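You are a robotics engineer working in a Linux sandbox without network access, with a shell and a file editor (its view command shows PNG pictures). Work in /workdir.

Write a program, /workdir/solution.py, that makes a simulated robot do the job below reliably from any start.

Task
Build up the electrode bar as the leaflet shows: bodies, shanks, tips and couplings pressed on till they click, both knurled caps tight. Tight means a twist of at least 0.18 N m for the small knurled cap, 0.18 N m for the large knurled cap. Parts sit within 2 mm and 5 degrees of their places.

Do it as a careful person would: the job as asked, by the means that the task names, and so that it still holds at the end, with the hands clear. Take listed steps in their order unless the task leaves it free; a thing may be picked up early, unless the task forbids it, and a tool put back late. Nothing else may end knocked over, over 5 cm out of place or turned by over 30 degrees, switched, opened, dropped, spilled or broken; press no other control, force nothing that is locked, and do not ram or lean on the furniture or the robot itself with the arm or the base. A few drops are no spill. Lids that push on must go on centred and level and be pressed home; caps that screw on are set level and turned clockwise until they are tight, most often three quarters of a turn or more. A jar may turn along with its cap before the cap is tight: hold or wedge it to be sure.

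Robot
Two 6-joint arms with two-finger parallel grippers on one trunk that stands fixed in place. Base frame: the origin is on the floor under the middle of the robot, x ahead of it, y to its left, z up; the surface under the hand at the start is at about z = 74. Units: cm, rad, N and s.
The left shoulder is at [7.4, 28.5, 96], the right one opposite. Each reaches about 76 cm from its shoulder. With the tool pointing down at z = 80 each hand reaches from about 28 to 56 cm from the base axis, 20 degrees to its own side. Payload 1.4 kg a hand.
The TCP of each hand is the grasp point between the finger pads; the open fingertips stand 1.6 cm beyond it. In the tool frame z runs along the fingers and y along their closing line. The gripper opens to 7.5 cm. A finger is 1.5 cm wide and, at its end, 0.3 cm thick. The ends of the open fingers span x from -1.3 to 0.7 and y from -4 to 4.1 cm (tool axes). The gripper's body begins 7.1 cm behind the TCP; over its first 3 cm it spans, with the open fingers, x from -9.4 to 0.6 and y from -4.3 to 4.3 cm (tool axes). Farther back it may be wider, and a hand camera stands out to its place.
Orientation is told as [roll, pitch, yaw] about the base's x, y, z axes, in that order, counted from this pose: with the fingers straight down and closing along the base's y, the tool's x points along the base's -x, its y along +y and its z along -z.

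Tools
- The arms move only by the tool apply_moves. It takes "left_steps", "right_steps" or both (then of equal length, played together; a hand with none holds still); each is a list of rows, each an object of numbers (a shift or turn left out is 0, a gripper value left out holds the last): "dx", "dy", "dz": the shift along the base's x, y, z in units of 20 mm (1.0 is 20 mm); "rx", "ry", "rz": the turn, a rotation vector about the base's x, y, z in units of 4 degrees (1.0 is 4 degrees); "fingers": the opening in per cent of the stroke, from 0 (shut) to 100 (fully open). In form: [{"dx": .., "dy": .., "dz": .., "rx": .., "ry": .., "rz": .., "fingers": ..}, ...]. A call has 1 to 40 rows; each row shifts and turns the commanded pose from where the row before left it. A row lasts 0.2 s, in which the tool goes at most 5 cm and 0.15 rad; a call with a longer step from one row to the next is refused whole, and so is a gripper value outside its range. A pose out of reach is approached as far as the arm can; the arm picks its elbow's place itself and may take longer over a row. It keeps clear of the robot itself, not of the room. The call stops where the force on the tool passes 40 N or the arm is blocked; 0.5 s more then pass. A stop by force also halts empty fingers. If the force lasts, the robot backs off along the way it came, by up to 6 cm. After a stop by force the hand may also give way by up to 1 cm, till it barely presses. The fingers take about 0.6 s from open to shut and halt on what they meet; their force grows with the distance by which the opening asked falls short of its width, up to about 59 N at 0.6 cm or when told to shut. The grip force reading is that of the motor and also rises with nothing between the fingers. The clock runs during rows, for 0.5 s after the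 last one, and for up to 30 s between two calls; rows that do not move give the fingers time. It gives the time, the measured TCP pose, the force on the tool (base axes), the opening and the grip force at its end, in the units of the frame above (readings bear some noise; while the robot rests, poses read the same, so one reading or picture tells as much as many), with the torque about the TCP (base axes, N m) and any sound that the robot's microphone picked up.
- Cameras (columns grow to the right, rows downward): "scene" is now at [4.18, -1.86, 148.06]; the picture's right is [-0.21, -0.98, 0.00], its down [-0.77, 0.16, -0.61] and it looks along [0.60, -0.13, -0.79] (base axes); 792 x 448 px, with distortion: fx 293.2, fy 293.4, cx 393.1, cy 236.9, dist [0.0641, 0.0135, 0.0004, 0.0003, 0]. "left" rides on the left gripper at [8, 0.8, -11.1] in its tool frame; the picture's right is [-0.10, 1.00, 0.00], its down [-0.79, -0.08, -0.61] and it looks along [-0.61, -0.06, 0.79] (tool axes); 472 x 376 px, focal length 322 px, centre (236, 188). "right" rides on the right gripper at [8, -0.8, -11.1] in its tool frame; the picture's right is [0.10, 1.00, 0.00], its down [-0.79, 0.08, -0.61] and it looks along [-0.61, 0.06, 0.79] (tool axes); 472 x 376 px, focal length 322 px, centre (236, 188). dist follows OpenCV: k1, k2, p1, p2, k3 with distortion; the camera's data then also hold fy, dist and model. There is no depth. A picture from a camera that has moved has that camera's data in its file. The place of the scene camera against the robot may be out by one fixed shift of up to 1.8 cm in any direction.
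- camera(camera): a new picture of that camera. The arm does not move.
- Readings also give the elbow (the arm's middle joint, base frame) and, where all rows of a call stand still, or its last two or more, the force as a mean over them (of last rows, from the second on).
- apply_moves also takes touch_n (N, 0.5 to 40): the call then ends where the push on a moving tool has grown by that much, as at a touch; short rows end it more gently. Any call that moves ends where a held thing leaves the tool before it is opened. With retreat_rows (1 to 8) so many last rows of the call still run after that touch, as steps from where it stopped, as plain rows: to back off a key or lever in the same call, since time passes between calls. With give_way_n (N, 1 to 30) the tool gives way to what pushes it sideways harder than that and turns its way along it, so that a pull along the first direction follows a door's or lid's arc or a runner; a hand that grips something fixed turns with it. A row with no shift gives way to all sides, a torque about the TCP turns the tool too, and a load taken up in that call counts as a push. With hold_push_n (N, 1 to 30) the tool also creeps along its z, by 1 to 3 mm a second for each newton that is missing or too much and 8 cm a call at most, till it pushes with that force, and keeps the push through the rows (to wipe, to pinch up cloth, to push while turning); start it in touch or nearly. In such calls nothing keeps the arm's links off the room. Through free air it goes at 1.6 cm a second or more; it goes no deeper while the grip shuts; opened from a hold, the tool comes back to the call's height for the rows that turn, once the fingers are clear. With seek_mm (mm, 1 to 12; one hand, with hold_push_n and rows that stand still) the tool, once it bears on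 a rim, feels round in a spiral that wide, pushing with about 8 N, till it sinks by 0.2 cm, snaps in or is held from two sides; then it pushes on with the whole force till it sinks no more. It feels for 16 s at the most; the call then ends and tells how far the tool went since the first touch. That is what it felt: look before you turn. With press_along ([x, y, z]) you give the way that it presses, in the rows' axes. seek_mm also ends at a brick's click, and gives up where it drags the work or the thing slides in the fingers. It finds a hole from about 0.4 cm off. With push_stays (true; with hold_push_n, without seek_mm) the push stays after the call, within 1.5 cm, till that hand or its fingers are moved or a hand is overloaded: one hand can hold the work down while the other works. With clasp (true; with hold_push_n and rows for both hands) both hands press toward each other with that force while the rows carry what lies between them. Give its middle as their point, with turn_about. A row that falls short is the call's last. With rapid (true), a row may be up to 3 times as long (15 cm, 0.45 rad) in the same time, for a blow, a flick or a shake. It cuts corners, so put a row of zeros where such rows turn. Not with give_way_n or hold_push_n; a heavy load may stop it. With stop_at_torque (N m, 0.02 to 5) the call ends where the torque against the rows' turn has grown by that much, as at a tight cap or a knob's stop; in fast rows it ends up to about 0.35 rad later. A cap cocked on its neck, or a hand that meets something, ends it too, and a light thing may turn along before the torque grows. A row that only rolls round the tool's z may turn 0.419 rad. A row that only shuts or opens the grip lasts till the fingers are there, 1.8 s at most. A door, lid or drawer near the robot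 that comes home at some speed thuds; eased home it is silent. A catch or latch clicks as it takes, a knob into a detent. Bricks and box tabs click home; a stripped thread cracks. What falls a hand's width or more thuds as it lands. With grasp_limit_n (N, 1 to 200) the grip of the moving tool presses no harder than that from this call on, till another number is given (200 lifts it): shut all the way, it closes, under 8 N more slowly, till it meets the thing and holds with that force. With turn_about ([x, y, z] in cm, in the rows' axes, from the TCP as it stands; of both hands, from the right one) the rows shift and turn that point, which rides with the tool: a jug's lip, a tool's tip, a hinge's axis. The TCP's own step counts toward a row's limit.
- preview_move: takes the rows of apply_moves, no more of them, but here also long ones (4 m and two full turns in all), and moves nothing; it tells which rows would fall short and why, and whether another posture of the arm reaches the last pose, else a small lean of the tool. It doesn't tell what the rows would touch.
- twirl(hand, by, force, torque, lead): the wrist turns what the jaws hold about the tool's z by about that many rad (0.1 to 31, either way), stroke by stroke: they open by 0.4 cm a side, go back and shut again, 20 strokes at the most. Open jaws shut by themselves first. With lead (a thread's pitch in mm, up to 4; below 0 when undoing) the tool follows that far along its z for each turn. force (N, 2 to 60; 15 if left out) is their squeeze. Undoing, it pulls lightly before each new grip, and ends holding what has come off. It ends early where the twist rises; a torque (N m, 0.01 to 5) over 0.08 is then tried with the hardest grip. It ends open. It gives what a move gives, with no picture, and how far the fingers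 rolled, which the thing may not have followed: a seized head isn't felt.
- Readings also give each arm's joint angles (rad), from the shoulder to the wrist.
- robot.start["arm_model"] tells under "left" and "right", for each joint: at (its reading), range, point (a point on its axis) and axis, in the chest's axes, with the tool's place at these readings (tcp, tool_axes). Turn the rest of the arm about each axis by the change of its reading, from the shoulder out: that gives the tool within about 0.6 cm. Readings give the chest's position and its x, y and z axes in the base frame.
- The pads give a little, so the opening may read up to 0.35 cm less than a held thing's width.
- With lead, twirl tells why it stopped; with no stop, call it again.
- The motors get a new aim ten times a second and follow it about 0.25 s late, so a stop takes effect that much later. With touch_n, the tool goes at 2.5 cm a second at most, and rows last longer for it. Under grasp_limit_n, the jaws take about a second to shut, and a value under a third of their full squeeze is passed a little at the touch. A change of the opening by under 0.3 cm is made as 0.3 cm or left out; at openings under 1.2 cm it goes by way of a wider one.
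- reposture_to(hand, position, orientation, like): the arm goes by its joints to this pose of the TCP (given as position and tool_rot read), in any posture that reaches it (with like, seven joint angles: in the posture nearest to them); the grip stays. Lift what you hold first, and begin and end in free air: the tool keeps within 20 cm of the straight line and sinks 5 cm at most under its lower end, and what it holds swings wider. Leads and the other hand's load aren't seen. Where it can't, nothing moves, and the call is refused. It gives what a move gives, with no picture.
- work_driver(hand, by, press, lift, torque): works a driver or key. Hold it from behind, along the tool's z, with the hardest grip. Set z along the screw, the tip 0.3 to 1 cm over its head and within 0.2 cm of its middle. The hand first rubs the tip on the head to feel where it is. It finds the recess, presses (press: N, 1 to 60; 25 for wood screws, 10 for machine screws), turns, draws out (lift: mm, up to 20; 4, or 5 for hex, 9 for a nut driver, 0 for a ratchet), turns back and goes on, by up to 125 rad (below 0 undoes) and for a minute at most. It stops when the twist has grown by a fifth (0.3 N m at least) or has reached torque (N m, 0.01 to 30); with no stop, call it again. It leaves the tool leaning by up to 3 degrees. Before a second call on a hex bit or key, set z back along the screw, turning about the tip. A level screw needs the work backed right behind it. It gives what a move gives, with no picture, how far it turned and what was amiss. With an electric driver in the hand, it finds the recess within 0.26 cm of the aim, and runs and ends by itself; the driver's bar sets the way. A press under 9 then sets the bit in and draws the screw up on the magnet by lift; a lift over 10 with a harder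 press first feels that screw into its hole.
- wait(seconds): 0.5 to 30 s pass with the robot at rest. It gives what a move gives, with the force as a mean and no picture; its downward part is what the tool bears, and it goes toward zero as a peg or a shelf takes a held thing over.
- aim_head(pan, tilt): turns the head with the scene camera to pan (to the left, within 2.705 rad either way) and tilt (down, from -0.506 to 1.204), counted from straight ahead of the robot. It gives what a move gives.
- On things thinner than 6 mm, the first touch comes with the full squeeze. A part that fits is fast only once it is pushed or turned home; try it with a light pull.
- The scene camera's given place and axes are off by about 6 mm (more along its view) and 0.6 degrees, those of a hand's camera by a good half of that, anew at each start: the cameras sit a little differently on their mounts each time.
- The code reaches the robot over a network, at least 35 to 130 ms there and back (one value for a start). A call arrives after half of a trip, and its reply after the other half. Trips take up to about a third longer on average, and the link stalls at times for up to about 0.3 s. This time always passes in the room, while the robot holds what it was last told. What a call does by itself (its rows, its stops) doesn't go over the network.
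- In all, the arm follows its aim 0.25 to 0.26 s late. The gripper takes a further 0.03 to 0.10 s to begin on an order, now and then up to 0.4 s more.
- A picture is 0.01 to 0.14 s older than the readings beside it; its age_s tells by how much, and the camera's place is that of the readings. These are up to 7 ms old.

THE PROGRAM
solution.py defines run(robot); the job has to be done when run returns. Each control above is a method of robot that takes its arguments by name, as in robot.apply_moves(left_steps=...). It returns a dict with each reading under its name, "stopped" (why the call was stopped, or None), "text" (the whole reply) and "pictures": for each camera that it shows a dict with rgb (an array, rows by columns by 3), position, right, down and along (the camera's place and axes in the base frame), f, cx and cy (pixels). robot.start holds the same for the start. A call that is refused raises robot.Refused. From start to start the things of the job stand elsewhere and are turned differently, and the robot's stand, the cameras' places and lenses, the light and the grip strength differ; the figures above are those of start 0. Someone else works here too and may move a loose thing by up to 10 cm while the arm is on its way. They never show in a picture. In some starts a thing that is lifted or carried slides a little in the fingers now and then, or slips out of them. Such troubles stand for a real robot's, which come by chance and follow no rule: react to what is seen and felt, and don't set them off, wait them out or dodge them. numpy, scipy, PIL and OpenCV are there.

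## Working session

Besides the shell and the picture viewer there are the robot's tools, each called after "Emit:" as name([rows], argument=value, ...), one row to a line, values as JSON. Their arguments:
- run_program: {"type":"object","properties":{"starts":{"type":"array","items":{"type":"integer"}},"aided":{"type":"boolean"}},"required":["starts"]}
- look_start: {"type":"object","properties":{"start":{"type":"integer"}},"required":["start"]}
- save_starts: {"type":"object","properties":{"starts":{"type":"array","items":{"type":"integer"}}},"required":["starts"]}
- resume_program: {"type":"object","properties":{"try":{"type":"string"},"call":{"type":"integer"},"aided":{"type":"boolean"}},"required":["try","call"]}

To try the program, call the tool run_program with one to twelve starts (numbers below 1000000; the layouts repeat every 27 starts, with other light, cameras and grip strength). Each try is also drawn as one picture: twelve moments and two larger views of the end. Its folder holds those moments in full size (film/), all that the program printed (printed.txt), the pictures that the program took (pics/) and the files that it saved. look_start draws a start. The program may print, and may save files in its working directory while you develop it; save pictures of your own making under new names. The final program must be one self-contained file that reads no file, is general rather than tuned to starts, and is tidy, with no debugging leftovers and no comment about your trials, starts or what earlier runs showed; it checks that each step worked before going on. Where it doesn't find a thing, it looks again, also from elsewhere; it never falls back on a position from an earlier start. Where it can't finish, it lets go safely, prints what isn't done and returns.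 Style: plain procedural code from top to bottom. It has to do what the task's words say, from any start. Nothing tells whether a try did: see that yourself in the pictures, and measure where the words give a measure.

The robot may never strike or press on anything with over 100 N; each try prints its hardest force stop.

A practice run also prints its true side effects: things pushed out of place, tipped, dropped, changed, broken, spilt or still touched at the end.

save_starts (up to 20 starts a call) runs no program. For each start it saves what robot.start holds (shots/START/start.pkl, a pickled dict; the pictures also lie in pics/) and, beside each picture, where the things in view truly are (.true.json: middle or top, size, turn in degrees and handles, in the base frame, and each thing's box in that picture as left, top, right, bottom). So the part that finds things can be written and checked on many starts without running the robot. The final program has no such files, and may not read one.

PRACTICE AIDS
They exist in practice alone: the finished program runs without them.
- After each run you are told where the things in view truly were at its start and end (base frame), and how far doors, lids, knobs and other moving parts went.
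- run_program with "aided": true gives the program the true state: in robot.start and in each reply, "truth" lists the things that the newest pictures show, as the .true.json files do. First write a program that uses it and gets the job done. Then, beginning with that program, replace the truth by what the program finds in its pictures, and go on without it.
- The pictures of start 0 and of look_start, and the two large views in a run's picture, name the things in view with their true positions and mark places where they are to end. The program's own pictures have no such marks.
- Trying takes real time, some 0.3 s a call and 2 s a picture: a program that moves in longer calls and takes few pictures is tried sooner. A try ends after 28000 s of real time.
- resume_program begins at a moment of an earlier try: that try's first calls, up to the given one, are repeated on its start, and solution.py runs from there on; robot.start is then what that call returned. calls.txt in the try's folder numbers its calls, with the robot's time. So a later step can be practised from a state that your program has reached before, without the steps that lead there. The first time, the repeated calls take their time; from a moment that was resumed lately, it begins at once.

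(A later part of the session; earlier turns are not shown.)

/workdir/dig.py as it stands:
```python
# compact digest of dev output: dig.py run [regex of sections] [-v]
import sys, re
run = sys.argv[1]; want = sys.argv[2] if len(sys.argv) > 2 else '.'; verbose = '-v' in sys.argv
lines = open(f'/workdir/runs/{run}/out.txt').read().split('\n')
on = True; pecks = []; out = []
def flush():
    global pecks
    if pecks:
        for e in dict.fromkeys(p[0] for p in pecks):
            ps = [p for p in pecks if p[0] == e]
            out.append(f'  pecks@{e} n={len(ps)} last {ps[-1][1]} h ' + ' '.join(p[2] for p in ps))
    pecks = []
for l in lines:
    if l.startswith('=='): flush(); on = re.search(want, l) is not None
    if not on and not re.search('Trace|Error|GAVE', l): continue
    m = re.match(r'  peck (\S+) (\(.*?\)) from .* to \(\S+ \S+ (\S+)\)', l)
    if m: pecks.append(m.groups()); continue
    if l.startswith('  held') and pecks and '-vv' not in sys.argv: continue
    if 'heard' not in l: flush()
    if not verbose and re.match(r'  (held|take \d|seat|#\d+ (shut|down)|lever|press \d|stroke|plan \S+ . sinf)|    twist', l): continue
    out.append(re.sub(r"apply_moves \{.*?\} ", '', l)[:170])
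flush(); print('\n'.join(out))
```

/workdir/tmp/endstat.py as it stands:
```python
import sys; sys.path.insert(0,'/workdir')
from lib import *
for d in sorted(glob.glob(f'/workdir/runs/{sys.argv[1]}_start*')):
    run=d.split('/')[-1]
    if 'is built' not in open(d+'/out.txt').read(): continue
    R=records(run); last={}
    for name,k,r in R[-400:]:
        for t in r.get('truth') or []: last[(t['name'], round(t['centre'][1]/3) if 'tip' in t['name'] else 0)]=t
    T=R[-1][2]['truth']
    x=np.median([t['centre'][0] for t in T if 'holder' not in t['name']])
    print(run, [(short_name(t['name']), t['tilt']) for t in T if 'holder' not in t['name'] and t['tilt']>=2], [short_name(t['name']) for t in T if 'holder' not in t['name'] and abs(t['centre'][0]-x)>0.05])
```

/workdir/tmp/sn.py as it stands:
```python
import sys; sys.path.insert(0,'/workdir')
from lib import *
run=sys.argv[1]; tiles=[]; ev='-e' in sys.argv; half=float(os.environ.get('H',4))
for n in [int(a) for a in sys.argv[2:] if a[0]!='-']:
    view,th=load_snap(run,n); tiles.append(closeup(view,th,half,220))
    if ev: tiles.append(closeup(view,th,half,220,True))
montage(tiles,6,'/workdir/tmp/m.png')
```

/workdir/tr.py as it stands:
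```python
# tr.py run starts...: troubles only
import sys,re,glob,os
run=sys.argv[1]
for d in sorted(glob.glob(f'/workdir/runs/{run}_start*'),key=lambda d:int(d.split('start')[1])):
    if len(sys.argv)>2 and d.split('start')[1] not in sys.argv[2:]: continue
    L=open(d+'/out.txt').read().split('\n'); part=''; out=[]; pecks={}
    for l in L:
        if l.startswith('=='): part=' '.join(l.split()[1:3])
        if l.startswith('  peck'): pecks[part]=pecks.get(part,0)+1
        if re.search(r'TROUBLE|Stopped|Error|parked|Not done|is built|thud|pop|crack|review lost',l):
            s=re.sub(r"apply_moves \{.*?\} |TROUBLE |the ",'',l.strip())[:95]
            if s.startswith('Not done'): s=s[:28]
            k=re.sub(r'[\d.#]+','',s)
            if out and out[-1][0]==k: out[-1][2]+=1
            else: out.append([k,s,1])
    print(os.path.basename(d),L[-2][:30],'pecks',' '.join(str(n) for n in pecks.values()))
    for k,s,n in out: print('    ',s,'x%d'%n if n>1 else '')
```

Emit:
run_program(starts=[23,50,77,104,25,52,47,48,49,62,86,80], aided=true)

```text
start 23: the program did not end by itself; ended at 1206 s after 616 calls; force stops 0; side effects: none; picture: runs/052_start23/film.png
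truly, at the start (base frame, cm): long water tube middle [44.2, 37.0, 78.5], turned -89.0 degrees; short water tube middle [50.2, 37.1, 77.5], turned -89.0 degrees; small insulating bush middle [32.4, 30.4, 75.4], turned -87.0 degrees; large insulating bush middle [38.9, -11.6, 75.4], turned -53.0 degrees; large ceramic pin middle [47.8, -9.1, 74.9], turned 1.0 degrees; long copper shank middle [60.6, 19.5, 75.1], turned 63.0 degrees; domed welding tip middle [43.7, 46.7, 75.1], turned 149.0 degrees; domed welding tip middle [37.9, 25.5, 75.1], turned 99.0 degrees; small electrode body middle [35.9, 3.5, 75.3], turned -71.0 degrees; small knurled cap middle [33.5, -12.6, 75.4], turned -168.0 degrees; large electrode body middle [54.0, -6.1, 75.9], turned -69.0 degrees; large knurled cap middle [43.2, -17.8, 75.4], turned 93.0 degrees; blue water coupling middle [46.2, 26.9, 75.0], turned -24.0 degrees; red water coupling middle [55.6, 17.2, 75.0], turned 149.0 degrees; black shank holder middle [50.2, 34.3, 75.4], turned -89.0 degrees; white stem holder middle [53.4, -16.2, 75.3], turned -83.0 degrees
truly, at the end (base frame, cm): long water tube middle [44.2, 37.0, 78.5], turned -89.0 degrees; short water tube middle [50.2, 37.1, 77.5], turned -89.0 degrees; small ceramic pin middle [48.0, 12.3, 82.5], turned -87.0 degrees; large insulating bush middle [48.0, 5.8, 80.6], turned 129.0 degrees; large ceramic pin middle [39.5, -9.5, 74.8], turned -133.0 degrees; long copper shank middle [60.6, 19.5, 75.1], turned 63.0 degrees; domed welding tip middle [43.7, 46.7, 75.1], turned 149.0 degrees; short copper shank middle [63.4, 44.8, 75.1], turned -72.0 degrees; domed welding tip middle [37.9, 25.5, 75.1], turned 99.0 degrees; small electrode body middle [48.0, 12.2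, 78.8], turned 90.0 degrees; small knurled cap middle [33.5, -12.6, 75.4], turned -168.0 degrees; large electrode body middle [48.0, 5.8, 78.8], turned -127.0 degrees; large knurled cap middle [43.2, -17.8, 75.4], turned 93.0 degrees; blue water coupling middle [46.2, 26.9, 75.0], turned -24.0 degrees; red water coupling middle [55.6, 17.2, 75.0], turned 149.0 degrees; black shank holder middle [50.2, 34.3, 75.4], turned -89.0 degrees

start 50: the program did not end by itself; ended at 1351 s after 664 calls; force stops 0; side effects: none; picture: runs/052_start50/film.png
truly, at the start (base frame, cm): long water tube middle [44.2, 37.0, 78.5], turned -89.0 degrees; short water tube middle [50.2, 37.1, 77.5], turned -89.0 degrees; small insulating bush middle [32.4, 30.4, 75.4], turned -87.0 degrees; large insulating bush middle [38.9, -11.6, 75.4], turned -53.0 degrees; large ceramic pin middle [47.8, -9.1, 74.9], turned 1.0 degrees; long copper shank middle [60.6, 19.5, 75.1], turned 63.0 degrees; domed welding tip middle [43.7, 46.7, 75.1], turned 149.0 degrees; short copper shank middle [63.4, 44.8, 75.1], turned -72.0 degrees; domed welding tip middle [37.9, 25.4, 75.1], turned 99.0 degrees; small electrode body middle [35.9, 3.5, 75.3], turned -71.0 degrees; small knurled cap middle [33.5, -12.6, 75.4], turned -168.0 degrees; large electrode body middle [54.0, -6.2, 75.9], turned -69.0 degrees; large knurled cap middle [43.2, -17.9, 75.4], turned 92.0 degrees; blue water coupling middle [46.2, 26.9, 75.0], turned -25.0 degrees; red water coupling middle [55.6, 17.2, 75.0], turned 149.0 degrees; black shank holder middle [50.2, 34.3, 75.4], turned -89.0 degrees
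truly, at the end (base frame, cm): long water tube middle [44.2, 37.0, 78.5], turned -89.0 degrees; short water tube middle [50.2, 37.1, 77.5], turned -89.0 degrees; small insulating bush middle [48.0, 12.2, 80.6], turned -56.0 degrees; small ceramic pin middle [48.0, 12.2, 82.5], turned -87.0 degrees; large insulating bush middle [48.0, 5.8, 80.6], turned -23.0 degrees; large ceramic pin middle [39.2, -10.0, 74.8], turned -142.0 degrees; long copper shank middle [60.6, 19.5, 75.1], turned 63.0 degrees; domed welding tip middle [43.7, 46.7, 75.1], turned 149.0 degrees; short copper shank middle [63.4, 44.8, 75.1], turned -72.0 degrees; domed welding tip middle [37.9, 25.4, 75.1], turned 99.0 degrees; small electrode body middle [48.0, 12.2, 78.8], turned 90.0 degrees; small knurled cap middle [33.5, -12.6, 75.4], turned -168.0 degrees; large electrode body middle [48.0, 5.8, 78.8], turned -114.0 degrees; large knurled cap middle [43.2, -17.9, 75.4], turned 92.0 degrees; blue water coupling middle [46.2, 26.9, 75.0], turned -25.0 degrees; red water coupling middle [55.6, 17.2, 75.0], turned 149.0 degrees

start 77: the program ran to its end; ended at 1557 s after 776 calls; force stops 0; side effects: none; picture: runs/052_start77/film.png
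truly, at the start (base frame, cm): long water tube middle [44.2, 37.0, 78.5], turned -89.0 degrees; short water tube middle [50.2, 37.1, 77.5], turned -89.0 degrees; small insulating bush middle [32.4, 30.4, 75.4], turned -87.0 degrees; small ceramic pin middle [66.2, -31.0, 76.1], turned -146.0 degrees; large insulating bush middle [38.9, -11.6, 75.4], turned -53.0 degrees; large ceramic pin middle [47.8, -9.1, 74.9], turned 1.0 degrees; long copper shank middle [60.6, 19.5, 75.1], turned 63.0 degrees; domed welding tip middle [43.7, 46.7, 75.1], turned 149.0 degrees; domed welding tip middle [37.9, 25.4, 75.1], turned 99.0 degrees; small electrode body middle [35.9, 3.5, 75.3], turned -71.0 degrees; small knurled cap middle [33.5, -12.6, 75.4], turned -168.0 degrees; large electrode body middle [54.0, -6.2, 75.9], turned -69.0 degrees; large knurled cap middle [43.2, -17.9, 75.4], turned 92.0 degrees; blue water coupling middle [46.2, 26.9, 75.0], turned -25.0 degrees; red water coupling middle [55.6, 17.2, 75.0], turned 149.0 degrees; white stem holder middle [53.4, -16.3, 75.3], turned -83.0 degrees
truly, at the end (base frame, cm): long water tube middle [44.2, 37.0, 78.5], turned -89.0 degrees; short water tube middle [50.2, 37.1, 77.5], turned -89.0 degrees; small insulating bush middle [48.0, 12.2, 80.6], turned 171.0 degrees; small ceramic pin middle [48.0, 12.2, 82.5], turned -87.0 degrees; large insulating bush middle [48.0, 5.8, 80.6], turned -31.0 degrees; large ceramic pin middle [36.0, -3.3, 74.8], turned 169.0 degrees; long copper shank middle [60.6, 19.5, 75.1], turned 63.0 degrees; domed welding tip middle [43.7, 46.7, 75.1], turned 149.0 degrees; short copper shank middle [63.4, 44.8, 75.1], turned -72.0 degrees; domed welding tip middle [37.9, 25.4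, 75.1], turned 99.0 degrees; small electrode body middle [48.0, 12.2, 78.8], turned 162.0 degrees; small knurled cap middle [33.5, -12.6, 75.4], turned -168.0 degrees; large electrode body middle [48.0, 5.8, 78.8], turned -127.0 degrees; large knurled cap middle [43.2, -17.9, 75.4], turned 92.0 degrees; blue water coupling middle [46.2, 26.9, 75.0], turned -25.0 degrees; red water coupling middle [55.6, 17.2, 75.0], turned 149.0 degrees

start 104: the program ran to its end; ended at 1988 s after 1088 calls; force stops 0; side effects: none; picture: runs/052_start104/film.png
truly, at the start (base frame, cm): long water tube middle [44.2, 37.0, 78.5], turned -89.0 degrees; short water tube middle [50.2, 37.1, 77.5], turned -89.0 degrees; small insulating bush middle [32.4, 30.4, 75.4], turned -87.0 degrees; large insulating bush middle [38.9, -11.6, 75.4], turned -53.0 degrees; large ceramic pin middle [47.8, -9.1, 74.9], turned 1.0 degrees; long copper shank middle [60.6, 19.5, 75.1], turned 63.0 degrees; domed welding tip middle [43.7, 46.7, 75.1], turned 149.0 degrees; short copper shank middle [63.4, 44.8, 75.1], turned -72.0 degrees; domed welding tip middle [37.9, 25.5, 75.1], turned 99.0 degrees; small electrode body middle [35.9, 3.5, 75.3], turned -71.0 degrees; small knurled cap middle [33.5, -12.6, 75.4], turned -168.0 degrees; large electrode body middle [54.0, -6.1, 75.9], turned -69.0 degrees; large knurled cap middle [43.2, -17.8, 75.4], turned 93.0 degrees; blue water coupling middle [46.2, 26.9, 75.0], turned -24.0 degrees; red water coupling middle [55.6, 17.2, 75.0], turned 149.0 degrees; white stem holder middle [53.4, -16.2, 75.3], turned -83.0 degrees
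truly, at the end (base frame, cm): large ceramic pin middle [48.0, 5.8, 82.5], turned -128.0 degrees; long copper shank middle [48.0, 18.2, 80.4], turned 96.0 degrees; domed welding tip middle [48.0, -0.2, 82.3], turned 158.0 degrees; short copper shank middle [48.0, -0.2, 79.4], turned -50.0 degrees; domed welding tip middle [48.0, 18.2, 84.3], turned 97.0 degrees; small electrode body middle [48.0, 12.2, 78.8], turned -137.0 degrees; small knurled cap middle [48.0, 12.2, 81.7], turned 177.0 degrees; large electrode body middle [48.0, 5.8, 78.8], turned -127.0 degrees; large knurled cap middle [48.0, 5.8, 81.7], turned -163.0 degrees; blue water coupling middle [48.0, 22.8, 79.2], turned 112.0 degrees; red water coupling middle [48.0, -4.8, 79.2], turned -169.0 degrees; black shank holder middle [50.2, 34.3, 75.4], turned -89.0 degrees

start 25: the program ran to its end; ended at 2085 s after 1228 calls; force stops 0; side effects: none; picture: runs/052_start25/film.png
truly, at the start (base frame, cm): long water tube middle [45.0, 29.8, 78.5], turned -90.0 degrees; short water tube middle [51.0, 29.8, 77.5], turned -90.0 degrees; small insulating bush middle [37.5, 0.6, 75.4], turned -143.0 degrees; small ceramic pin middle [51.0, -42.4, 76.1], turned 162.0 degrees; large insulating bush middle [38.7, 9.0, 75.4], turned 1.0 degrees; large ceramic pin middle [72.1, -35.1, 76.1], turned -108.0 degrees; long copper shank middle [58.8, 11.0, 75.1], turned -29.0 degrees; domed welding tip middle [35.2, -6.8, 75.1], turned 48.0 degrees; short copper shank middle [55.6, 33.8, 75.1], turned -177.0 degrees; domed welding tip middle [60.1, -6.8, 75.1], turned 15.0 degrees; small electrode body middle [59.4, -17.7, 75.3], turned -33.0 degrees; small knurled cap middle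 [61.4, -12.3, 75.4], turned 78.0 degrees; large electrode body middle [41.9, -20.2, 75.7], turned -83.0 degrees; large knurled cap middle [42.4, -29.9, 75.4], turned -177.0 degrees; blue water coupling middle [63.7, 37.0, 75.0], turned -19.0 degrees; red water coupling middle [57.7, 16.3, 75.0], turned -62.0 degrees
truly, at the end (base frame, cm): large ceramic pin middle [48.0, -4.2, 82.5], turned -120.0 degrees; long copper shank middle [48.0, 8.2, 80.4], turned 144.0 degrees; domed welding tip middle [48.0, -10.2, 82.3], turned 85.0 degrees; short copper shank middle [48.0, -10.2, 79.4], turned -97.0 degrees; domed welding tip middle [48.0, 8.2, 84.3], turned 47.0 degrees; small electrode body middle [48.0, 2.2, 78.8], turned 171.0 degrees; small knurled cap middle [48.0, 2.2, 81.7], turned 64.0 degrees; large electrode body middle [48.0, -4.2, 78.8], turned -136.0 degrees; large knurled cap middle [48.0, -4.2, 81.7], turned -42.0 degrees; blue water coupling middle [48.0, 12.8, 79.2], turned 79.0 degrees; red water coupling middle [48.0, -14.8, 79.2], turned -124.0 degrees; black shank holder middle [51.0, 27.0, 75.4], turned -90.0 degrees

start 52: the program ran to its end; ended at 1972 s after 1172 calls; force stops 0; side effects: none; picture: runs/052_start52/film.png
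truly, at the start (base frame, cm): long water tube middle [45.0, 29.8, 78.5], turned -90.0 degrees; short water tube middle [51.0, 29.8, 77.5], turned -90.0 degrees; small insulating bush middle [37.5, 0.6, 75.4], turned -143.0 degrees; small ceramic pin middle [51.0, -42.4, 76.1], turned 162.0 degrees; large insulating bush middle [38.7, 9.0, 75.4], turned 1.0 degrees; long copper shank middle [58.8, 11.0, 75.1], turned -29.0 degrees; domed welding tip middle [35.2, -6.8, 75.1], turned 48.0 degrees; short copper shank middle [55.6, 33.8, 75.1], turned -177.0 degrees; domed welding tip middle [60.1, -6.8, 75.1], turned 15.0 degrees; small electrode body middle [59.4, -17.7, 75.3], turned -33.0 degrees; small knurled cap middle [61.4, -12.3, 75.4], turned 78.0 degrees; large electrode body middle [41.9, -20.2, 75.7], turned -83.0 degrees; large knurled cap middle [42.4, -29.9, 75.4], turned -177.0 degrees; blue water coupling middle [63.7, 37.0, 75.0], turned -19.0 degrees; red water coupling middle [57.7, 16.3, 75.0], turned -62.0 degrees; white stem holder middle [54.0, -29.0, 75.3], turned -90.0 degrees
truly, at the end (base frame, cm): large ceramic pin middle [48.0, -4.2, 82.5], turned -107.0 degrees; long copper shank middle [48.0, 8.2, 80.4], turned 24.0 degrees; domed welding tip middle [48.0, -10.2, 82.4], turned 60.0 degrees; short copper shank middle [48.0, -10.2, 79.4], turned -34.0 degrees; domed welding tip middle [48.0, 8.2, 84.4], turned 7.0 degrees; small electrode body middle [48.0, 2.2, 78.8], turned 173.0 degrees; small knurled cap middle [48.0, 2.2, 81.7], turned 73.0 degrees; large electrode body middle [48.0, -4.2, 78.8], turned -139.0 degrees; large knurled cap middle [48.0, -4.2, 81.7], turned 46.0 degrees; blue water coupling middle [48.0, 12.8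, 79.2], turned 82.0 degrees; red water coupling middle [48.0, -14.8, 79.2], turned -97.0 degrees; black shank holder middle [51.0, 27.0, 75.4], turned -90.0 degrees

start 47: the program ran to its end; ended at 2113 s after 1089 calls; force stops 0; side effects: none; picture: runs/052_start47/film.png
truly, at the start (base frame, cm): long water tube middle [47.2, 29.8, 78.5], turned -94.0 degrees; short water tube middle [53.2, 29.3, 77.5], turned -94.0 degrees; small insulating bush middle [34.4, -35.2, 75.4], turned -166.0 degrees; small ceramic pin middle [44.7, -32.9, 76.1], turned 125.0 degrees; large insulating bush middle [58.0, -24.5, 75.4], turned -176.0 degrees; large ceramic pin middle [38.3, -31.8, 76.1], turned 126.0 degrees; long copper shank middle [35.4, 1.4, 75.1], turned -13.0 degrees; domed welding tip middle [40.8, -16.3, 75.1], turned -177.0 degrees; short copper shank middle [38.6, 16.7, 75.1], turned 41.0 degrees; domed welding tip middle [61.9, -4.3, 75.1], turned -126.0 degrees; small electrode body middle [64.9, -39.6, 75.3], turned -31.0 degrees; small knurled cap middle [35.0, -6.9, 75.4], turned -121.0 degrees; large electrode body middle [39.2, -22.5, 75.7], turned -27.0 degrees; large knurled cap middle [50.3, -43.6, 75.4], turned -64.0 degrees; blue water coupling middle [33.2, 13.7, 75.0], turned 50.0 degrees; red water coupling middle [45.7, 13.9, 75.0], turned 107.0 degrees
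truly, at the end (base frame, cm): long copper shank middle [48.0, 3.2, 80.4], turned 168.0 degrees; domed welding tip middle [48.0, -15.2, 82.3], turned -176.0 degrees; short copper shank middle [48.0, -15.2, 79.4], turned -102.0 degrees; domed welding tip middle [48.0, 3.2, 84.4], turned -100.0 degrees; small electrode body middle [48.0, -2.8, 78.8], turned 141.0 degrees; small knurled cap middle [48.0, -2.8, 81.7], turned -153.0 degrees; large electrode body middle [48.0, -9.2, 78.8], turned -160.0 degrees; large knurled cap middle [48.0, -9.2, 81.7], turned -9.0 degrees; blue water coupling middle [48.0, 7.8, 79.2], turned 68.0 degrees; red water coupling middle [48.0, -19.8, 79.2], turned -33.0 degrees; white stem holder middle [54.0, -34.0, 75.3], turned -90.0 degrees

start 48: the program ran to its end; ended at 1720 s after 1022 calls; force stops 0; side effects: none; picture: runs/052_start48/film.png
truly, at the start (base frame, cm): long water tube middle [50.0, 24.8, 78.5], turned -90.0 degrees; short water tube middle [56.0, 24.8, 77.5], turned -90.0 degrees; small insulating bush middle [44.6, -13.7, 75.4], turned -98.0 degrees; small ceramic pin middle [63.8, -24.6, 76.1], turned -93.0 degrees; large insulating bush middle [64.5, 13.7, 75.4], turned 118.0 degrees; large ceramic pin middle [55.9, -46.6, 76.1], turned -63.0 degrees; long copper shank middle [66.7, 32.1, 75.1], turned -117.0 degrees; domed welding tip middle [40.3, 6.4, 75.1], turned 128.0 degrees; short copper shank middle [40.4, -5.1, 75.1], turned -155.0 degrees; domed welding tip middle [37.1, 2.0, 75.1], turned 75.0 degrees; small electrode body middle [65.4, -9.8, 75.3], turned 116.0 degrees; small knurled cap middle [39.7, -37.1, 75.4], turned -77.0 degrees; large electrode body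 middle [45.1, -6.2, 75.7], turned -172.0 degrees; large knurled cap middle [39.9, -13.5, 75.4], turned -74.0 degrees; blue water coupling middle [48.6, 30.7, 75.0], turned -23.0 degrees; red water coupling middle [64.7, 6.6, 75.0], turned 129.0 degrees
truly, at the end (base frame, cm): small ceramic pin middle [53.0, -2.8, 82.5], turned -82.0 degrees; large ceramic pin middle [53.0, -9.2, 82.5], turned 114.0 degrees; long copper shank middle [53.0, 3.2, 80.4], turned 68.0 degrees; domed welding tip middle [53.0, -15.2, 82.4], turned -113.0 degrees; short copper shank middle [53.0, -15.2, 79.4], turned 31.0 degrees; domed welding tip middle [53.0, 3.2, 84.4], turned 67.0 degrees; small electrode body middle [53.0, -2.8, 78.8], turned 78.0 degrees; small knurled cap middle [53.0, -2.8, 81.7], turned -8.0 degrees; large electrode body middle [53.0, -9.2, 78.8], turned 5.0 degrees; large knurled cap middle [53.0, -9.2, 81.7], turned -147.0 degrees; blue water coupling middle [53.0, 7.8, 79.2], turned 71.0 degrees; red water coupling middle [53.0, -19.8, 79.2], turned -114.0 degrees

start 49: the program ran to its end; ended at 1962 s after 1116 calls; force stops 0; side effects: none; picture: runs/052_start49/film.png
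truly, at the start (base frame, cm): long water tube middle [43.3, 54.5, 78.5], turned -86.0 degrees; short water tube middle [49.3, 55.0, 77.5], turned -86.0 degrees; small insulating bush middle [61.2, 32.0, 75.4], turned 142.0 degrees; small ceramic pin middle [57.3, -15.8, 76.1], turned -79.0 degrees; large insulating bush middle [59.4, 5.4, 75.4], turned 16.0 degrees; large ceramic pin middle [41.9, 13.0, 76.1], turned 45.0 degrees; long copper shank middle [46.0, 21.1, 75.1], turned -74.0 degrees; domed welding tip middle [40.3, 37.4, 75.1], turned 0.0 degrees; short copper shank middle [61.0, 14.9, 75.1], turned -75.0 degrees; domed welding tip middle [46.4, 7.3, 75.1], turned 3.0 degrees; small electrode body middle [46.8, 28.8, 75.6], turned -141.0 degrees; small knurled cap middle [40.9, -6.4, 75.4], turned -127.0 degrees; large electrode body middle [38.1, 18.5, 75.7], turned 133.0 degrees; large knurled cap middle [48.9, -1.6, 75.4], turned -160.0 degrees; red water coupling middle [66.6, 23.8, 75.0], turned 169.0 degrees; black shank holder middle [49.5, 52.2, 75.4], turned -86.0 degrees
truly, at the end (base frame, cm): large ceramic pin middle [53.0, 20.8, 82.5], turned 93.0 degrees; long copper shank middle [53.0, 33.2, 80.4], turned 125.0 degrees; domed welding tip middle [53.0, 14.8, 82.4], turned -59.0 degrees; short copper shank middle [53.0, 14.8, 79.4], turned -158.0 degrees; domed welding tip middle [53.0, 33.2, 84.4], turned -136.0 degrees; small electrode body middle [53.0, 27.2, 78.8], turned 113.0 degrees; small knurled cap middle [53.0, 27.2, 81.7], turned 71.0 degrees; large electrode body middle [53.0, 20.8, 78.8], turned 153.0 degrees; large knurled cap middle [53.0, 20.8, 81.7], turned -155.0 degrees; blue water coupling middle [53.0, 37.8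, 79.2], turned -37.0 degrees; red water coupling middle [53.0, 10.2, 79.2], turned 28.0 degrees; black shank holder middle [49.5, 52.2, 75.4], turned -86.0 degrees

start 62: the program ran to its end; ended at 1827 s after 1045 calls; force stops 0; side effects: none; picture: runs/052_start62/film.png
truly, at the start (base frame, cm): long water tube middle [52.0, 28.9, 78.5], turned -104.0 degrees; small insulating bush middle [41.5, -32.4, 75.4], turned 26.0 degrees; small ceramic pin middle [49.0, -9.8, 76.9], turned -66.0 degrees; large insulating bush middle [55.8, -25.2, 75.4], turned 24.0 degrees; large ceramic pin middle [66.0, -17.5, 76.1], turned -155.0 degrees; long copper shank middle [46.4, 9.4, 75.1], turned -79.0 degrees; short copper shank middle [34.6, 1.6, 75.1], turned -103.0 degrees; domed welding tip middle [41.6, -16.1, 75.1], turned 174.0 degrees; small electrode body middle [49.5, -31.5, 75.3], turned -78.0 degrees; small knurled cap middle [36.5, -15.5, 75.4], turned -171.0 degrees; large electrode body middle [35.3, -29.6, 75.7], turned -83.0 degrees; large knurled cap middle [56.9, -44.0, 75.4], turned 8.0 degrees; blue water coupling middle [42.1, 28.3, 75.0], turned 134.0 degrees; red water coupling middle [65.5, -8.6, 75.0], turned -130.0 degrees; black shank holder middle [57.1, 24.7, 75.4], turned -104.0 degrees; white stem holder middle [59.0, -34.0, 75.3], turned -90.0 degrees
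truly, at the end (base frame, cm): small ceramic pin middle [53.0, -2.9, 82.5], turned -61.0 degrees; large ceramic pin middle [53.0, -9.2, 82.5], turned 164.0 degrees; long copper shank middle [53.0, 3.2, 80.4], turned 140.0 degrees; domed welding tip middle [53.0, 3.2, 84.4], turned -160.0 degrees; short copper shank middle [53.0, -15.2, 79.4], turned -111.0 degrees; domed welding tip middle [53.0, -15.2, 82.4], turned -108.0 degrees; small electrode body middle [53.0, -2.8, 78.8], turned 138.0 degrees; small knurled cap middle [53.0, -2.8, 81.7], turned 45.0 degrees; large electrode body middle [53.0, -9.2, 78.8], turned -128.0 degrees; large knurled cap middle [53.0, -9.2, 81.7], turned 17.0 degrees; blue water coupling middle [53.0, 7.7, 79.2], turned 56.0 degrees; red water coupling middle [53.0, -19.8, 79.2], turned -168.0 degrees

start 86: the program ran to its end; ended at 1725 s after 1011 calls; force stops 0; side effects: none; picture: runs/052_start86/film.png
truly, at the start (base frame, cm): long water tube middle [42.6, 36.9, 78.5], turned -84.0 degrees; short water tube middle [48.6, 37.5, 77.5], turned -84.0 degrees; small insulating bush middle [36.2, 14.0, 75.4], turned 178.0 degrees; small ceramic pin middle [57.4, 4.3, 76.1], turned 131.0 degrees; large insulating bush middle [36.0, -3.9, 75.4], turned -167.0 degrees; large ceramic pin middle [46.8, -17.2, 76.1], turned 67.0 degrees; long copper shank middle [60.9, 4.7, 75.1], turned -104.0 degrees; domed welding tip middle [35.3, 6.4, 75.1], turned -150.0 degrees; domed welding tip middle [33.5, 28.4, 75.1], turned -76.0 degrees; small electrode body middle [44.2, -26.2, 75.3], turned 102.0 degrees; small knurled cap middle [62.4, -6.9, 75.4], turned -81.0 degrees; large electrode body middle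 [48.0, -11.9, 75.7], turned -83.0 degrees; large knurled cap middle [64.2, -19.3, 75.4], turned -32.0 degrees; blue water coupling middle [55.5, 9.0, 75.0], turned 106.0 degrees; red water coupling middle [55.2, 28.3, 75.0], turned -30.0 degrees; black shank holder middle [48.9, 34.8, 75.4], turned -84.0 degrees
truly, at the end (base frame, cm): large ceramic pin middle [48.0, 5.8, 82.5], turned 65.0 degrees; long copper shank middle [48.0, 18.2, 80.4], turned -27.0 degrees; domed welding tip middle [48.0, -0.2, 82.3], turned 177.0 degrees; short copper shank middle [48.0, -0.2, 79.4], turned -96.0 degrees; domed welding tip middle [48.0, 18.2, 84.3], turned -14.0 degrees; small electrode body middle [48.0, 12.2, 78.8], turned 179.0 degrees; small knurled cap middle [48.0, 12.2, 81.7], turned -98.0 degrees; large electrode body middle [48.0, 5.8, 78.8], turned 119.0 degrees; large knurled cap middle [48.0, 5.8, 81.7], turned -61.0 degrees; blue water coupling middle [48.0, 22.8, 79.2], turned 67.0 degrees; red water coupling middle [48.0, -4.8, 79.2], turned -138.0 degrees; black shank holder middle [48.9, 34.8, 75.4], turned -84.0 degrees

start 80: the program ran to its end; ended at 2105 s after 1300 calls; force stops 0; side effects: none; picture: runs/052_start80/film.png
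truly, at the start (base frame, cm): long water tube middle [53.5, 19.8, 78.5], turned -94.0 degrees; short water tube middle [59.5, 19.4, 77.5], turned -94.0 degrees; small insulating bush middle [44.5, 0.3, 75.4], turned -27.0 degrees; small ceramic pin middle [41.8, -18.8, 76.1], turned -84.0 degrees; large insulating bush middle [44.0, -41.7, 75.4], turned 53.0 degrees; large ceramic pin middle [47.6, -30.4, 76.1], turned 77.0 degrees; long copper shank middle [44.7, 14.3, 75.1], turned 42.0 degrees; domed welding tip middle [43.5, -7.2, 75.1], turned 93.0 degrees; short copper shank middle [60.0, 27.4, 75.1], turned 122.0 degrees; domed welding tip middle [46.1, 20.2, 75.1], turned 108.0 degrees; small electrode body middle [64.0, -5.8, 75.3], turned -101.0 degrees; small knurled cap middle [49.7, -37.7, 75.4], turned -2.0 degrees; large electrode body middle [36.0, -32.5, 75.7], turned 84.0 degrees; large knurled cap middle [57.9, -51.7, 75.4], turned -78.0 degrees; blue water coupling middle [64.3, 6.6, 75.0], turned 98.0 degrees; red water coupling middle [72.2, 17.0, 75.0], turned -28.0 degrees
truly, at the end (base frame, cm): large ceramic pin middle [53.0, -14.2, 82.5], turned 157.0 degrees; long copper shank middle [53.0, -1.8, 80.4], turned 123.0 degrees; domed welding tip middle [53.0, -20.2, 82.4], turned 90.0 degrees; short copper shank middle [53.0, -20.2, 79.4], turned -133.0 degrees; domed welding tip middle [53.0, -1.8, 84.3], turned 166.0 degrees; small electrode body middle [53.0, -7.8, 78.8], turned -169.0 degrees; small knurled cap middle [53.0, -7.8, 81.7], turned -139.0 degrees; large electrode body middle [53.0, -14.2, 78.8], turned -180.0 degrees; large knurled cap middle [53.0, -14.2, 81.7], turned -36.0 degrees; blue water coupling middle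 [53.0, 2.8, 79.3], turned 103.0 degrees; red water coupling middle [53.0, -24.8, 79.2], turned -123.0 degrees
```

```bash
cd /workdir && python3 tr.py 052 | cut -c1-200; python3 tmp/endstat.py 052; tail -12 runs/052_start23/printed.txt | cut -c1-200; tail -5 runs/052_start50/printed.txt | cut -c1-200
```

```text
052_start23   TROUBLE the large pin is now pecks 3 1 1 1 1
     review lost large pin T[14.53 38.30 -0.03 t79/104] #363 
     large pin is nowhere to be seen 423 x4
052_start25 real 2453 cpu 101 pecks 1 1 2 13 5 9 2 2 2 8 5 3 3 2 3 2
     small pin isn't between fingers 320 x2
     there is no way to bring short shank to its place 938 
     !! #1047 t=1756.2 ['heard: pop'] 
     The electrode bar is built. 
052_start47 real 2418 cpu 80 pecks 2 1 7 3 1 1 2 2 2 2 3 4 4 2 2 3
     small cap doesn't get tight 525 
     The electrode bar is built. 
052_start48 real 2186 cpu 97 pecks 4 1 2 2 7 1 2 2 2 2 4 4 2 2 2 2
     blue coupling isn't between fingers 876 
     review lost blue coupling T[8.35 -1.58 -0.02 t90/90] #880 
     The electrode bar is built. 
052_start49 real 2311 cpu 124 pecks 2 1 1 1 2 1 2 2 2 2 3 4 2 2 2 2
     small body sits another way in fingers 151 
     stopped in row 1 (left hand): held thing left tool; commanded pose is now measured one 1029 
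     red coupling isn't between fingers 1037 
     review lost red coupling T[5.90 -10.88 -0.01 t90/90] #1041 
     The electrode bar is built. 
052_start50   TROUBLE the large pin is now pecks 1 2 1 2 1
     large pin is nowhere to be seen 368 x2
     review lost large pin T[2.14 45.89 0.91 t101/104] #494 
     large pin is nowhere to be seen 569 x2
052_start52 real 2425 cpu 117 pecks 1 5 7 1 1 1 2 2 2 2 9 3 3 3 2 2
     review lost long shank T[6.34 -0.17 -0.03 t90/90] #714 
     there is no way to bring short shank to its place 840 
     The electrode bar is built. 
052_start62 real 2303 cpu 119 pecks 10 1 1 1 1 1 2 2 2 2 2 10 2 2 2 2
     review lost short shank T[-7.65 1.46 -0.03 t90/90] #714 
     red coupling didn't click 1027 
     The electrode bar is built. 
052_start77 real 1973 cpu 413 pecks 1 2 3 4 1 1
     stopped in row 18 (left hand): held thing left tool; commanded pose is now measured one 88 x2
     large pin isn't between fingers 424 x3
     fingers didn't close on large pin 458 
     stopped in row 9 (left hand): held thing left tool; commanded pose is now measured one 512 
     large pin is nowhere to be seen 664 x3
     Stopped: large pin is nowhere to be seen 
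     Not done: large pin, small c 
052_start80 real 2465 cpu 109 pecks 1 1 31 1 1 1 2 2 3 2 5 3 3 2 4 2
     small bush doesn't go in 433 
     !! #1080 t=1716.7 ['heard: snap, pop', 'stopped in row 8 (left hand): arm was blocked; commande 
     The electrode bar is built. 
052_start86 real 2124 cpu 122 pecks 2 1 1 1 1 2 2 2 2 2 3 5 2 3 2 2
     The electrode bar is built. 
052_start104 real 2343 cpu 156 pecks 4 1 2 1 1 2 2 2 2 2 3 3 2 2 2 3
     The electrode bar is built. 
052_start104 [] []
052_start25 [] []
052_start47 [] []
052_start48 [] []
052_start49 [('tip', 2), ('tip', 2)] []
052_start52 [] []
052_start62 [('tip', 3), ('tip', 2)] []
052_start80 [('blue coupling', 2)] []
052_start86 [] []
```

```bash
cd /workdir && python3 dig.py 052_start23 'large pin' -v | cut -c1-170 | head -90
```

```text
  examine (48.1 -9.58 74.6) fit 0.81 seen 0.87 lead 0.37 T[0.34 -0.48 -0.26 t102/79] #79
  examine (48.1 -9.62 74.7) fit 0.81 seen 0.88 lead 0.27 T[0.26 -0.52 -0.16 t102/79] #82
  examine (44.2 37.2 78.5) fit 0.90 seen 1.00 lead 1.00 T[-0.03 0.20 0.01 t0/0] #86
left 4 (-0.04 1.03 -0.08 -0.48 -0.38 -1.37) (0.11 -0.54) (8.60 0.75 -11.5)
right 4 (0.43 0.57 0.10 6.13 -0.69 3.72) (0.32 -0.34) (7.81 -0.58 -10.5)
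bar (48.0 9.20 74.0) (0.00 0.00 0.01) lost []
== large pin t 483.9
  bred rate_grips left cost 3.8 reach 0.83 room 0.18 depth 0.32 width 1.7 (-82.4 23.9 8.01) (2.24 -0.27 0.32)
  bred rate_grips right cost 3.4 reach 2.05 room 0.18 depth 0.33 width 1.7 (98.9 10.0 -20.9) (2.25 -0.02 0.33)
  plan 11.9 r snan l2.2 c3.4 yaw102 -> l s0 l4.0 c2.3 yaw-140 
  take 0.57 0.71 (-0.20 0.02 0.01) T[0.06 -0.50 -0.15 t101/79] #292
  #294 over err (-0.06 -0.01 0.41) 0.2deg gap 2.48
  #295 down err (-0.26 -0.14 0.07) 0.5deg gap 2.48
  #296 shut 1.69 err (-0.39 -0.12 0.02) 1.0deg gap 1.55
  held 0.66 (-0.10 0.01 0.01) -0.4deg T[0.09 -0.38 -0.28 t102/80] #298 
  plan 6.5 r sinf l0.0 c0.0 yaw105 -> r sinf l0.0 c0.1 yaw-60 (39.0 -9.00 74.9)
  held 0.67 (-0.00 -0.01 0.03) 0.9deg T[-0.34 0.52 -0.02 t78/102] #301 
  #304 down err (-0.08 -0.00 -0.25) 0.2deg gap 1.55
  examine (39.4 -9.13 74.9) fit 0.49 seen 1.00 lead 0.01 T[-0.06 0.37 0.11 t101/104] #311
  examine (51.7 20.5 74.8) fit 0.11 seen 0.96 lead 0.04 T[12.17 29.97 -0.02 t101/104] #322
  examine (44.1 21.1 75.7) fit 0.55 seen 0.60 lead 0.01 T[4.64 30.57 0.93 t101/104] #331
  examine (44.1 20.8 74.9) fit 0.32 seen 0.94 lead 0.01 T[4.65 30.29 0.13 t101/104] #334
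  examine (51.0 28.3 77.7) fit 0.31 seen 1.00 lead 0.04 T[11.48 37.82 2.91 t78/104] #340
  examine (44.4 12.6 75.6) fit 0.14 seen 1.00 lead 0.01 T[4.88 22.11 0.78 t79/104] #349
  examine (27.6 -25.1 74.8) fit 0.00 seen 1.00 lead 0.00 T[-11.89 -15.64 -0.03 t79/104] #353
  examine (49.7 -7.13 74.8) fit 0.34 seen 0.96 lead 0.01 T[10.18 2.37 -0.01 t102/104] #359
  review lost large pin T[14.53 38.30 -0.03 t79/104] #363
  examine (54.0 28.8 75.7) fit 0.32 seen 0.79 lead 0.20 T[14.53 38.30 0.92 t79/104] #363
  TROUBLE the large pin is nowhere to be seen 423
  examine (50.6 32.1 76.1) fit 0.55 seen 0.31 lead 1.00 T[11.12 41.57 1.28 t0/104] #433
  examine (50.5 31.5 75.5) fit 0.53 seen 0.32 lead 1.00 T[11.00 41.04 0.69 t0/104] #436
  examine (50.5 31.6 75.5) fit 0.58 seen 0.32 lead 1.00 T[10.99 41.07 0.74 t0/104] #439
  examine (44.2 16.2 74.8) fit 0.29 seen 1.00 lead 0.01 T[4.65 25.72 -0.02 t101/104] #442
  TROUBLE the large pin is nowhere to be seen 493
  TROUBLE the large pin is nowhere to be seen 542
  TROUBLE the large pin is nowhere to be seen 600
```

```bash
cd /workdir && ls -la runs/052_start23 | head -30; cat runs/052_start23/printed.txt | tail -20; tail -3 runs/052_start23/calls.txt | cut -c1-200; tail -3 runs/052_start50/calls.txt | cut -c1-200; cat harness.py
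```

```text
total 97732
drwxr-xr-x   5 agent agent     4096 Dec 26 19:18 .
drwxr-xr-x 158 agent agent     4096 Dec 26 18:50 ..
-rw-r--r--   1 agent agent    13850 Jan  1  1970 calls.txt
drwxr-xr-x   2 agent agent     4096 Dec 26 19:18 film
-rw-r--r--   1 agent agent  1492900 Jan  1  1970 film.png
-rw-r--r--   1 agent agent 96786230 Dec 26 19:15 log.pkl
-rw-r--r--   1 agent agent     8348 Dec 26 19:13 out.txt
drwxr-xr-x   2 agent agent    12288 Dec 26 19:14 pics
-rw-r--r--   1 agent agent        0 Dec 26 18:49 printed.txt
-rw-r--r--   1 agent agent      178 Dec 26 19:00 saved.txt
drwxr-xr-x   2 agent agent     4096 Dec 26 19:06 snap
-rw-r--r--   1 agent agent   129316 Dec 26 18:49 solution.py
-rw-r--r--   1 agent agent   142597 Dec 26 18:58 state_large_body.pkl
-rw-r--r--   1 agent agent   142036 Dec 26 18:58 state_large_body_set.pkl
-rw-r--r--   1 agent agent   145202 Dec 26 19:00 state_large_bush.pkl
-rw-r--r--   1 agent agent   144641 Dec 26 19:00 state_large_bush_set.pkl
-rw-r--r--   1 agent agent   141298 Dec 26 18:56 state_small_body.pkl
-rw-r--r--   1 agent agent   140732 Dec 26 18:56 state_small_body_set.pkl
-rw-r--r--   1 agent agent   143902 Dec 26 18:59 state_small_bush.pkl
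-rw-r--r--   1 agent agent   143341 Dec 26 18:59 state_small_bush_set.pkl
-rw-r--r--   1 agent agent   146501 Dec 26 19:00 state_small_pin.pkl
-rw-r--r--   1 agent agent   145940 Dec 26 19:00 state_small_pin_set.pkl
-rw-r--r--   1 agent agent   140669 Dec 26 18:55 state_survey.pkl
614 1202.3 s apply_moves
615 1202.3 s camera
616 1206.4 s apply_moves
662 1327.7 s apply_moves
663 1328.0 s camera
664 1351.3 s apply_moves


def run(robot):
    import sys, pickle, time, traceback
    np.set_printoptions(precision=2, suppress=True, linewidth=200)
    real = sys.stdout; sys.stdout = open('out.txt', 'w', buffering=1); t0 = time.time()
    f = open('log.pkl', 'wb'); pickle.dump(('start', {}, robot.start), f)
    class Proxy:
        Refused = robot.Refused; start = robot.start; n = 0; truth = robot.start.get('truth'); t = 0
        def __getattr__(s, name):
            def g(**k):
                r = getattr(robot, name)(**k); s.n += 1
                pickle.dump((name, k, r), f); f.flush()
                if r.get('truth'): s.truth = r['truth']
                s.t = r.get('time', s.t)
                ex = [l for l in r['text'].split('\n') if not l.startswith(('time', 'left_', 'right_', 'chest', 'head', 'left joints', 'right joints', 'taken', 'stops so far'))]
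                if ex: print(f'   !! #{s.n} t={s.t}', name, {a: b for a, b in k.items() if 'steps' not in a}, ex)
                return r
            return g
    try:
        main(Proxy())
    except (Enough, Trouble) as e:
        print('ENDED', repr(e))
    except Exception:
        print(traceback.format_exc()); print('CRASH', file=real)
    print('real', round(time.time() - t0), 'cpu', round(time.process_time())); sys.stdout = real
```

```bash
cd /workdir && python3 tmp/sn.py 052_start23 79 82 292 298 301 311 -e
```

```text
(no output)
```

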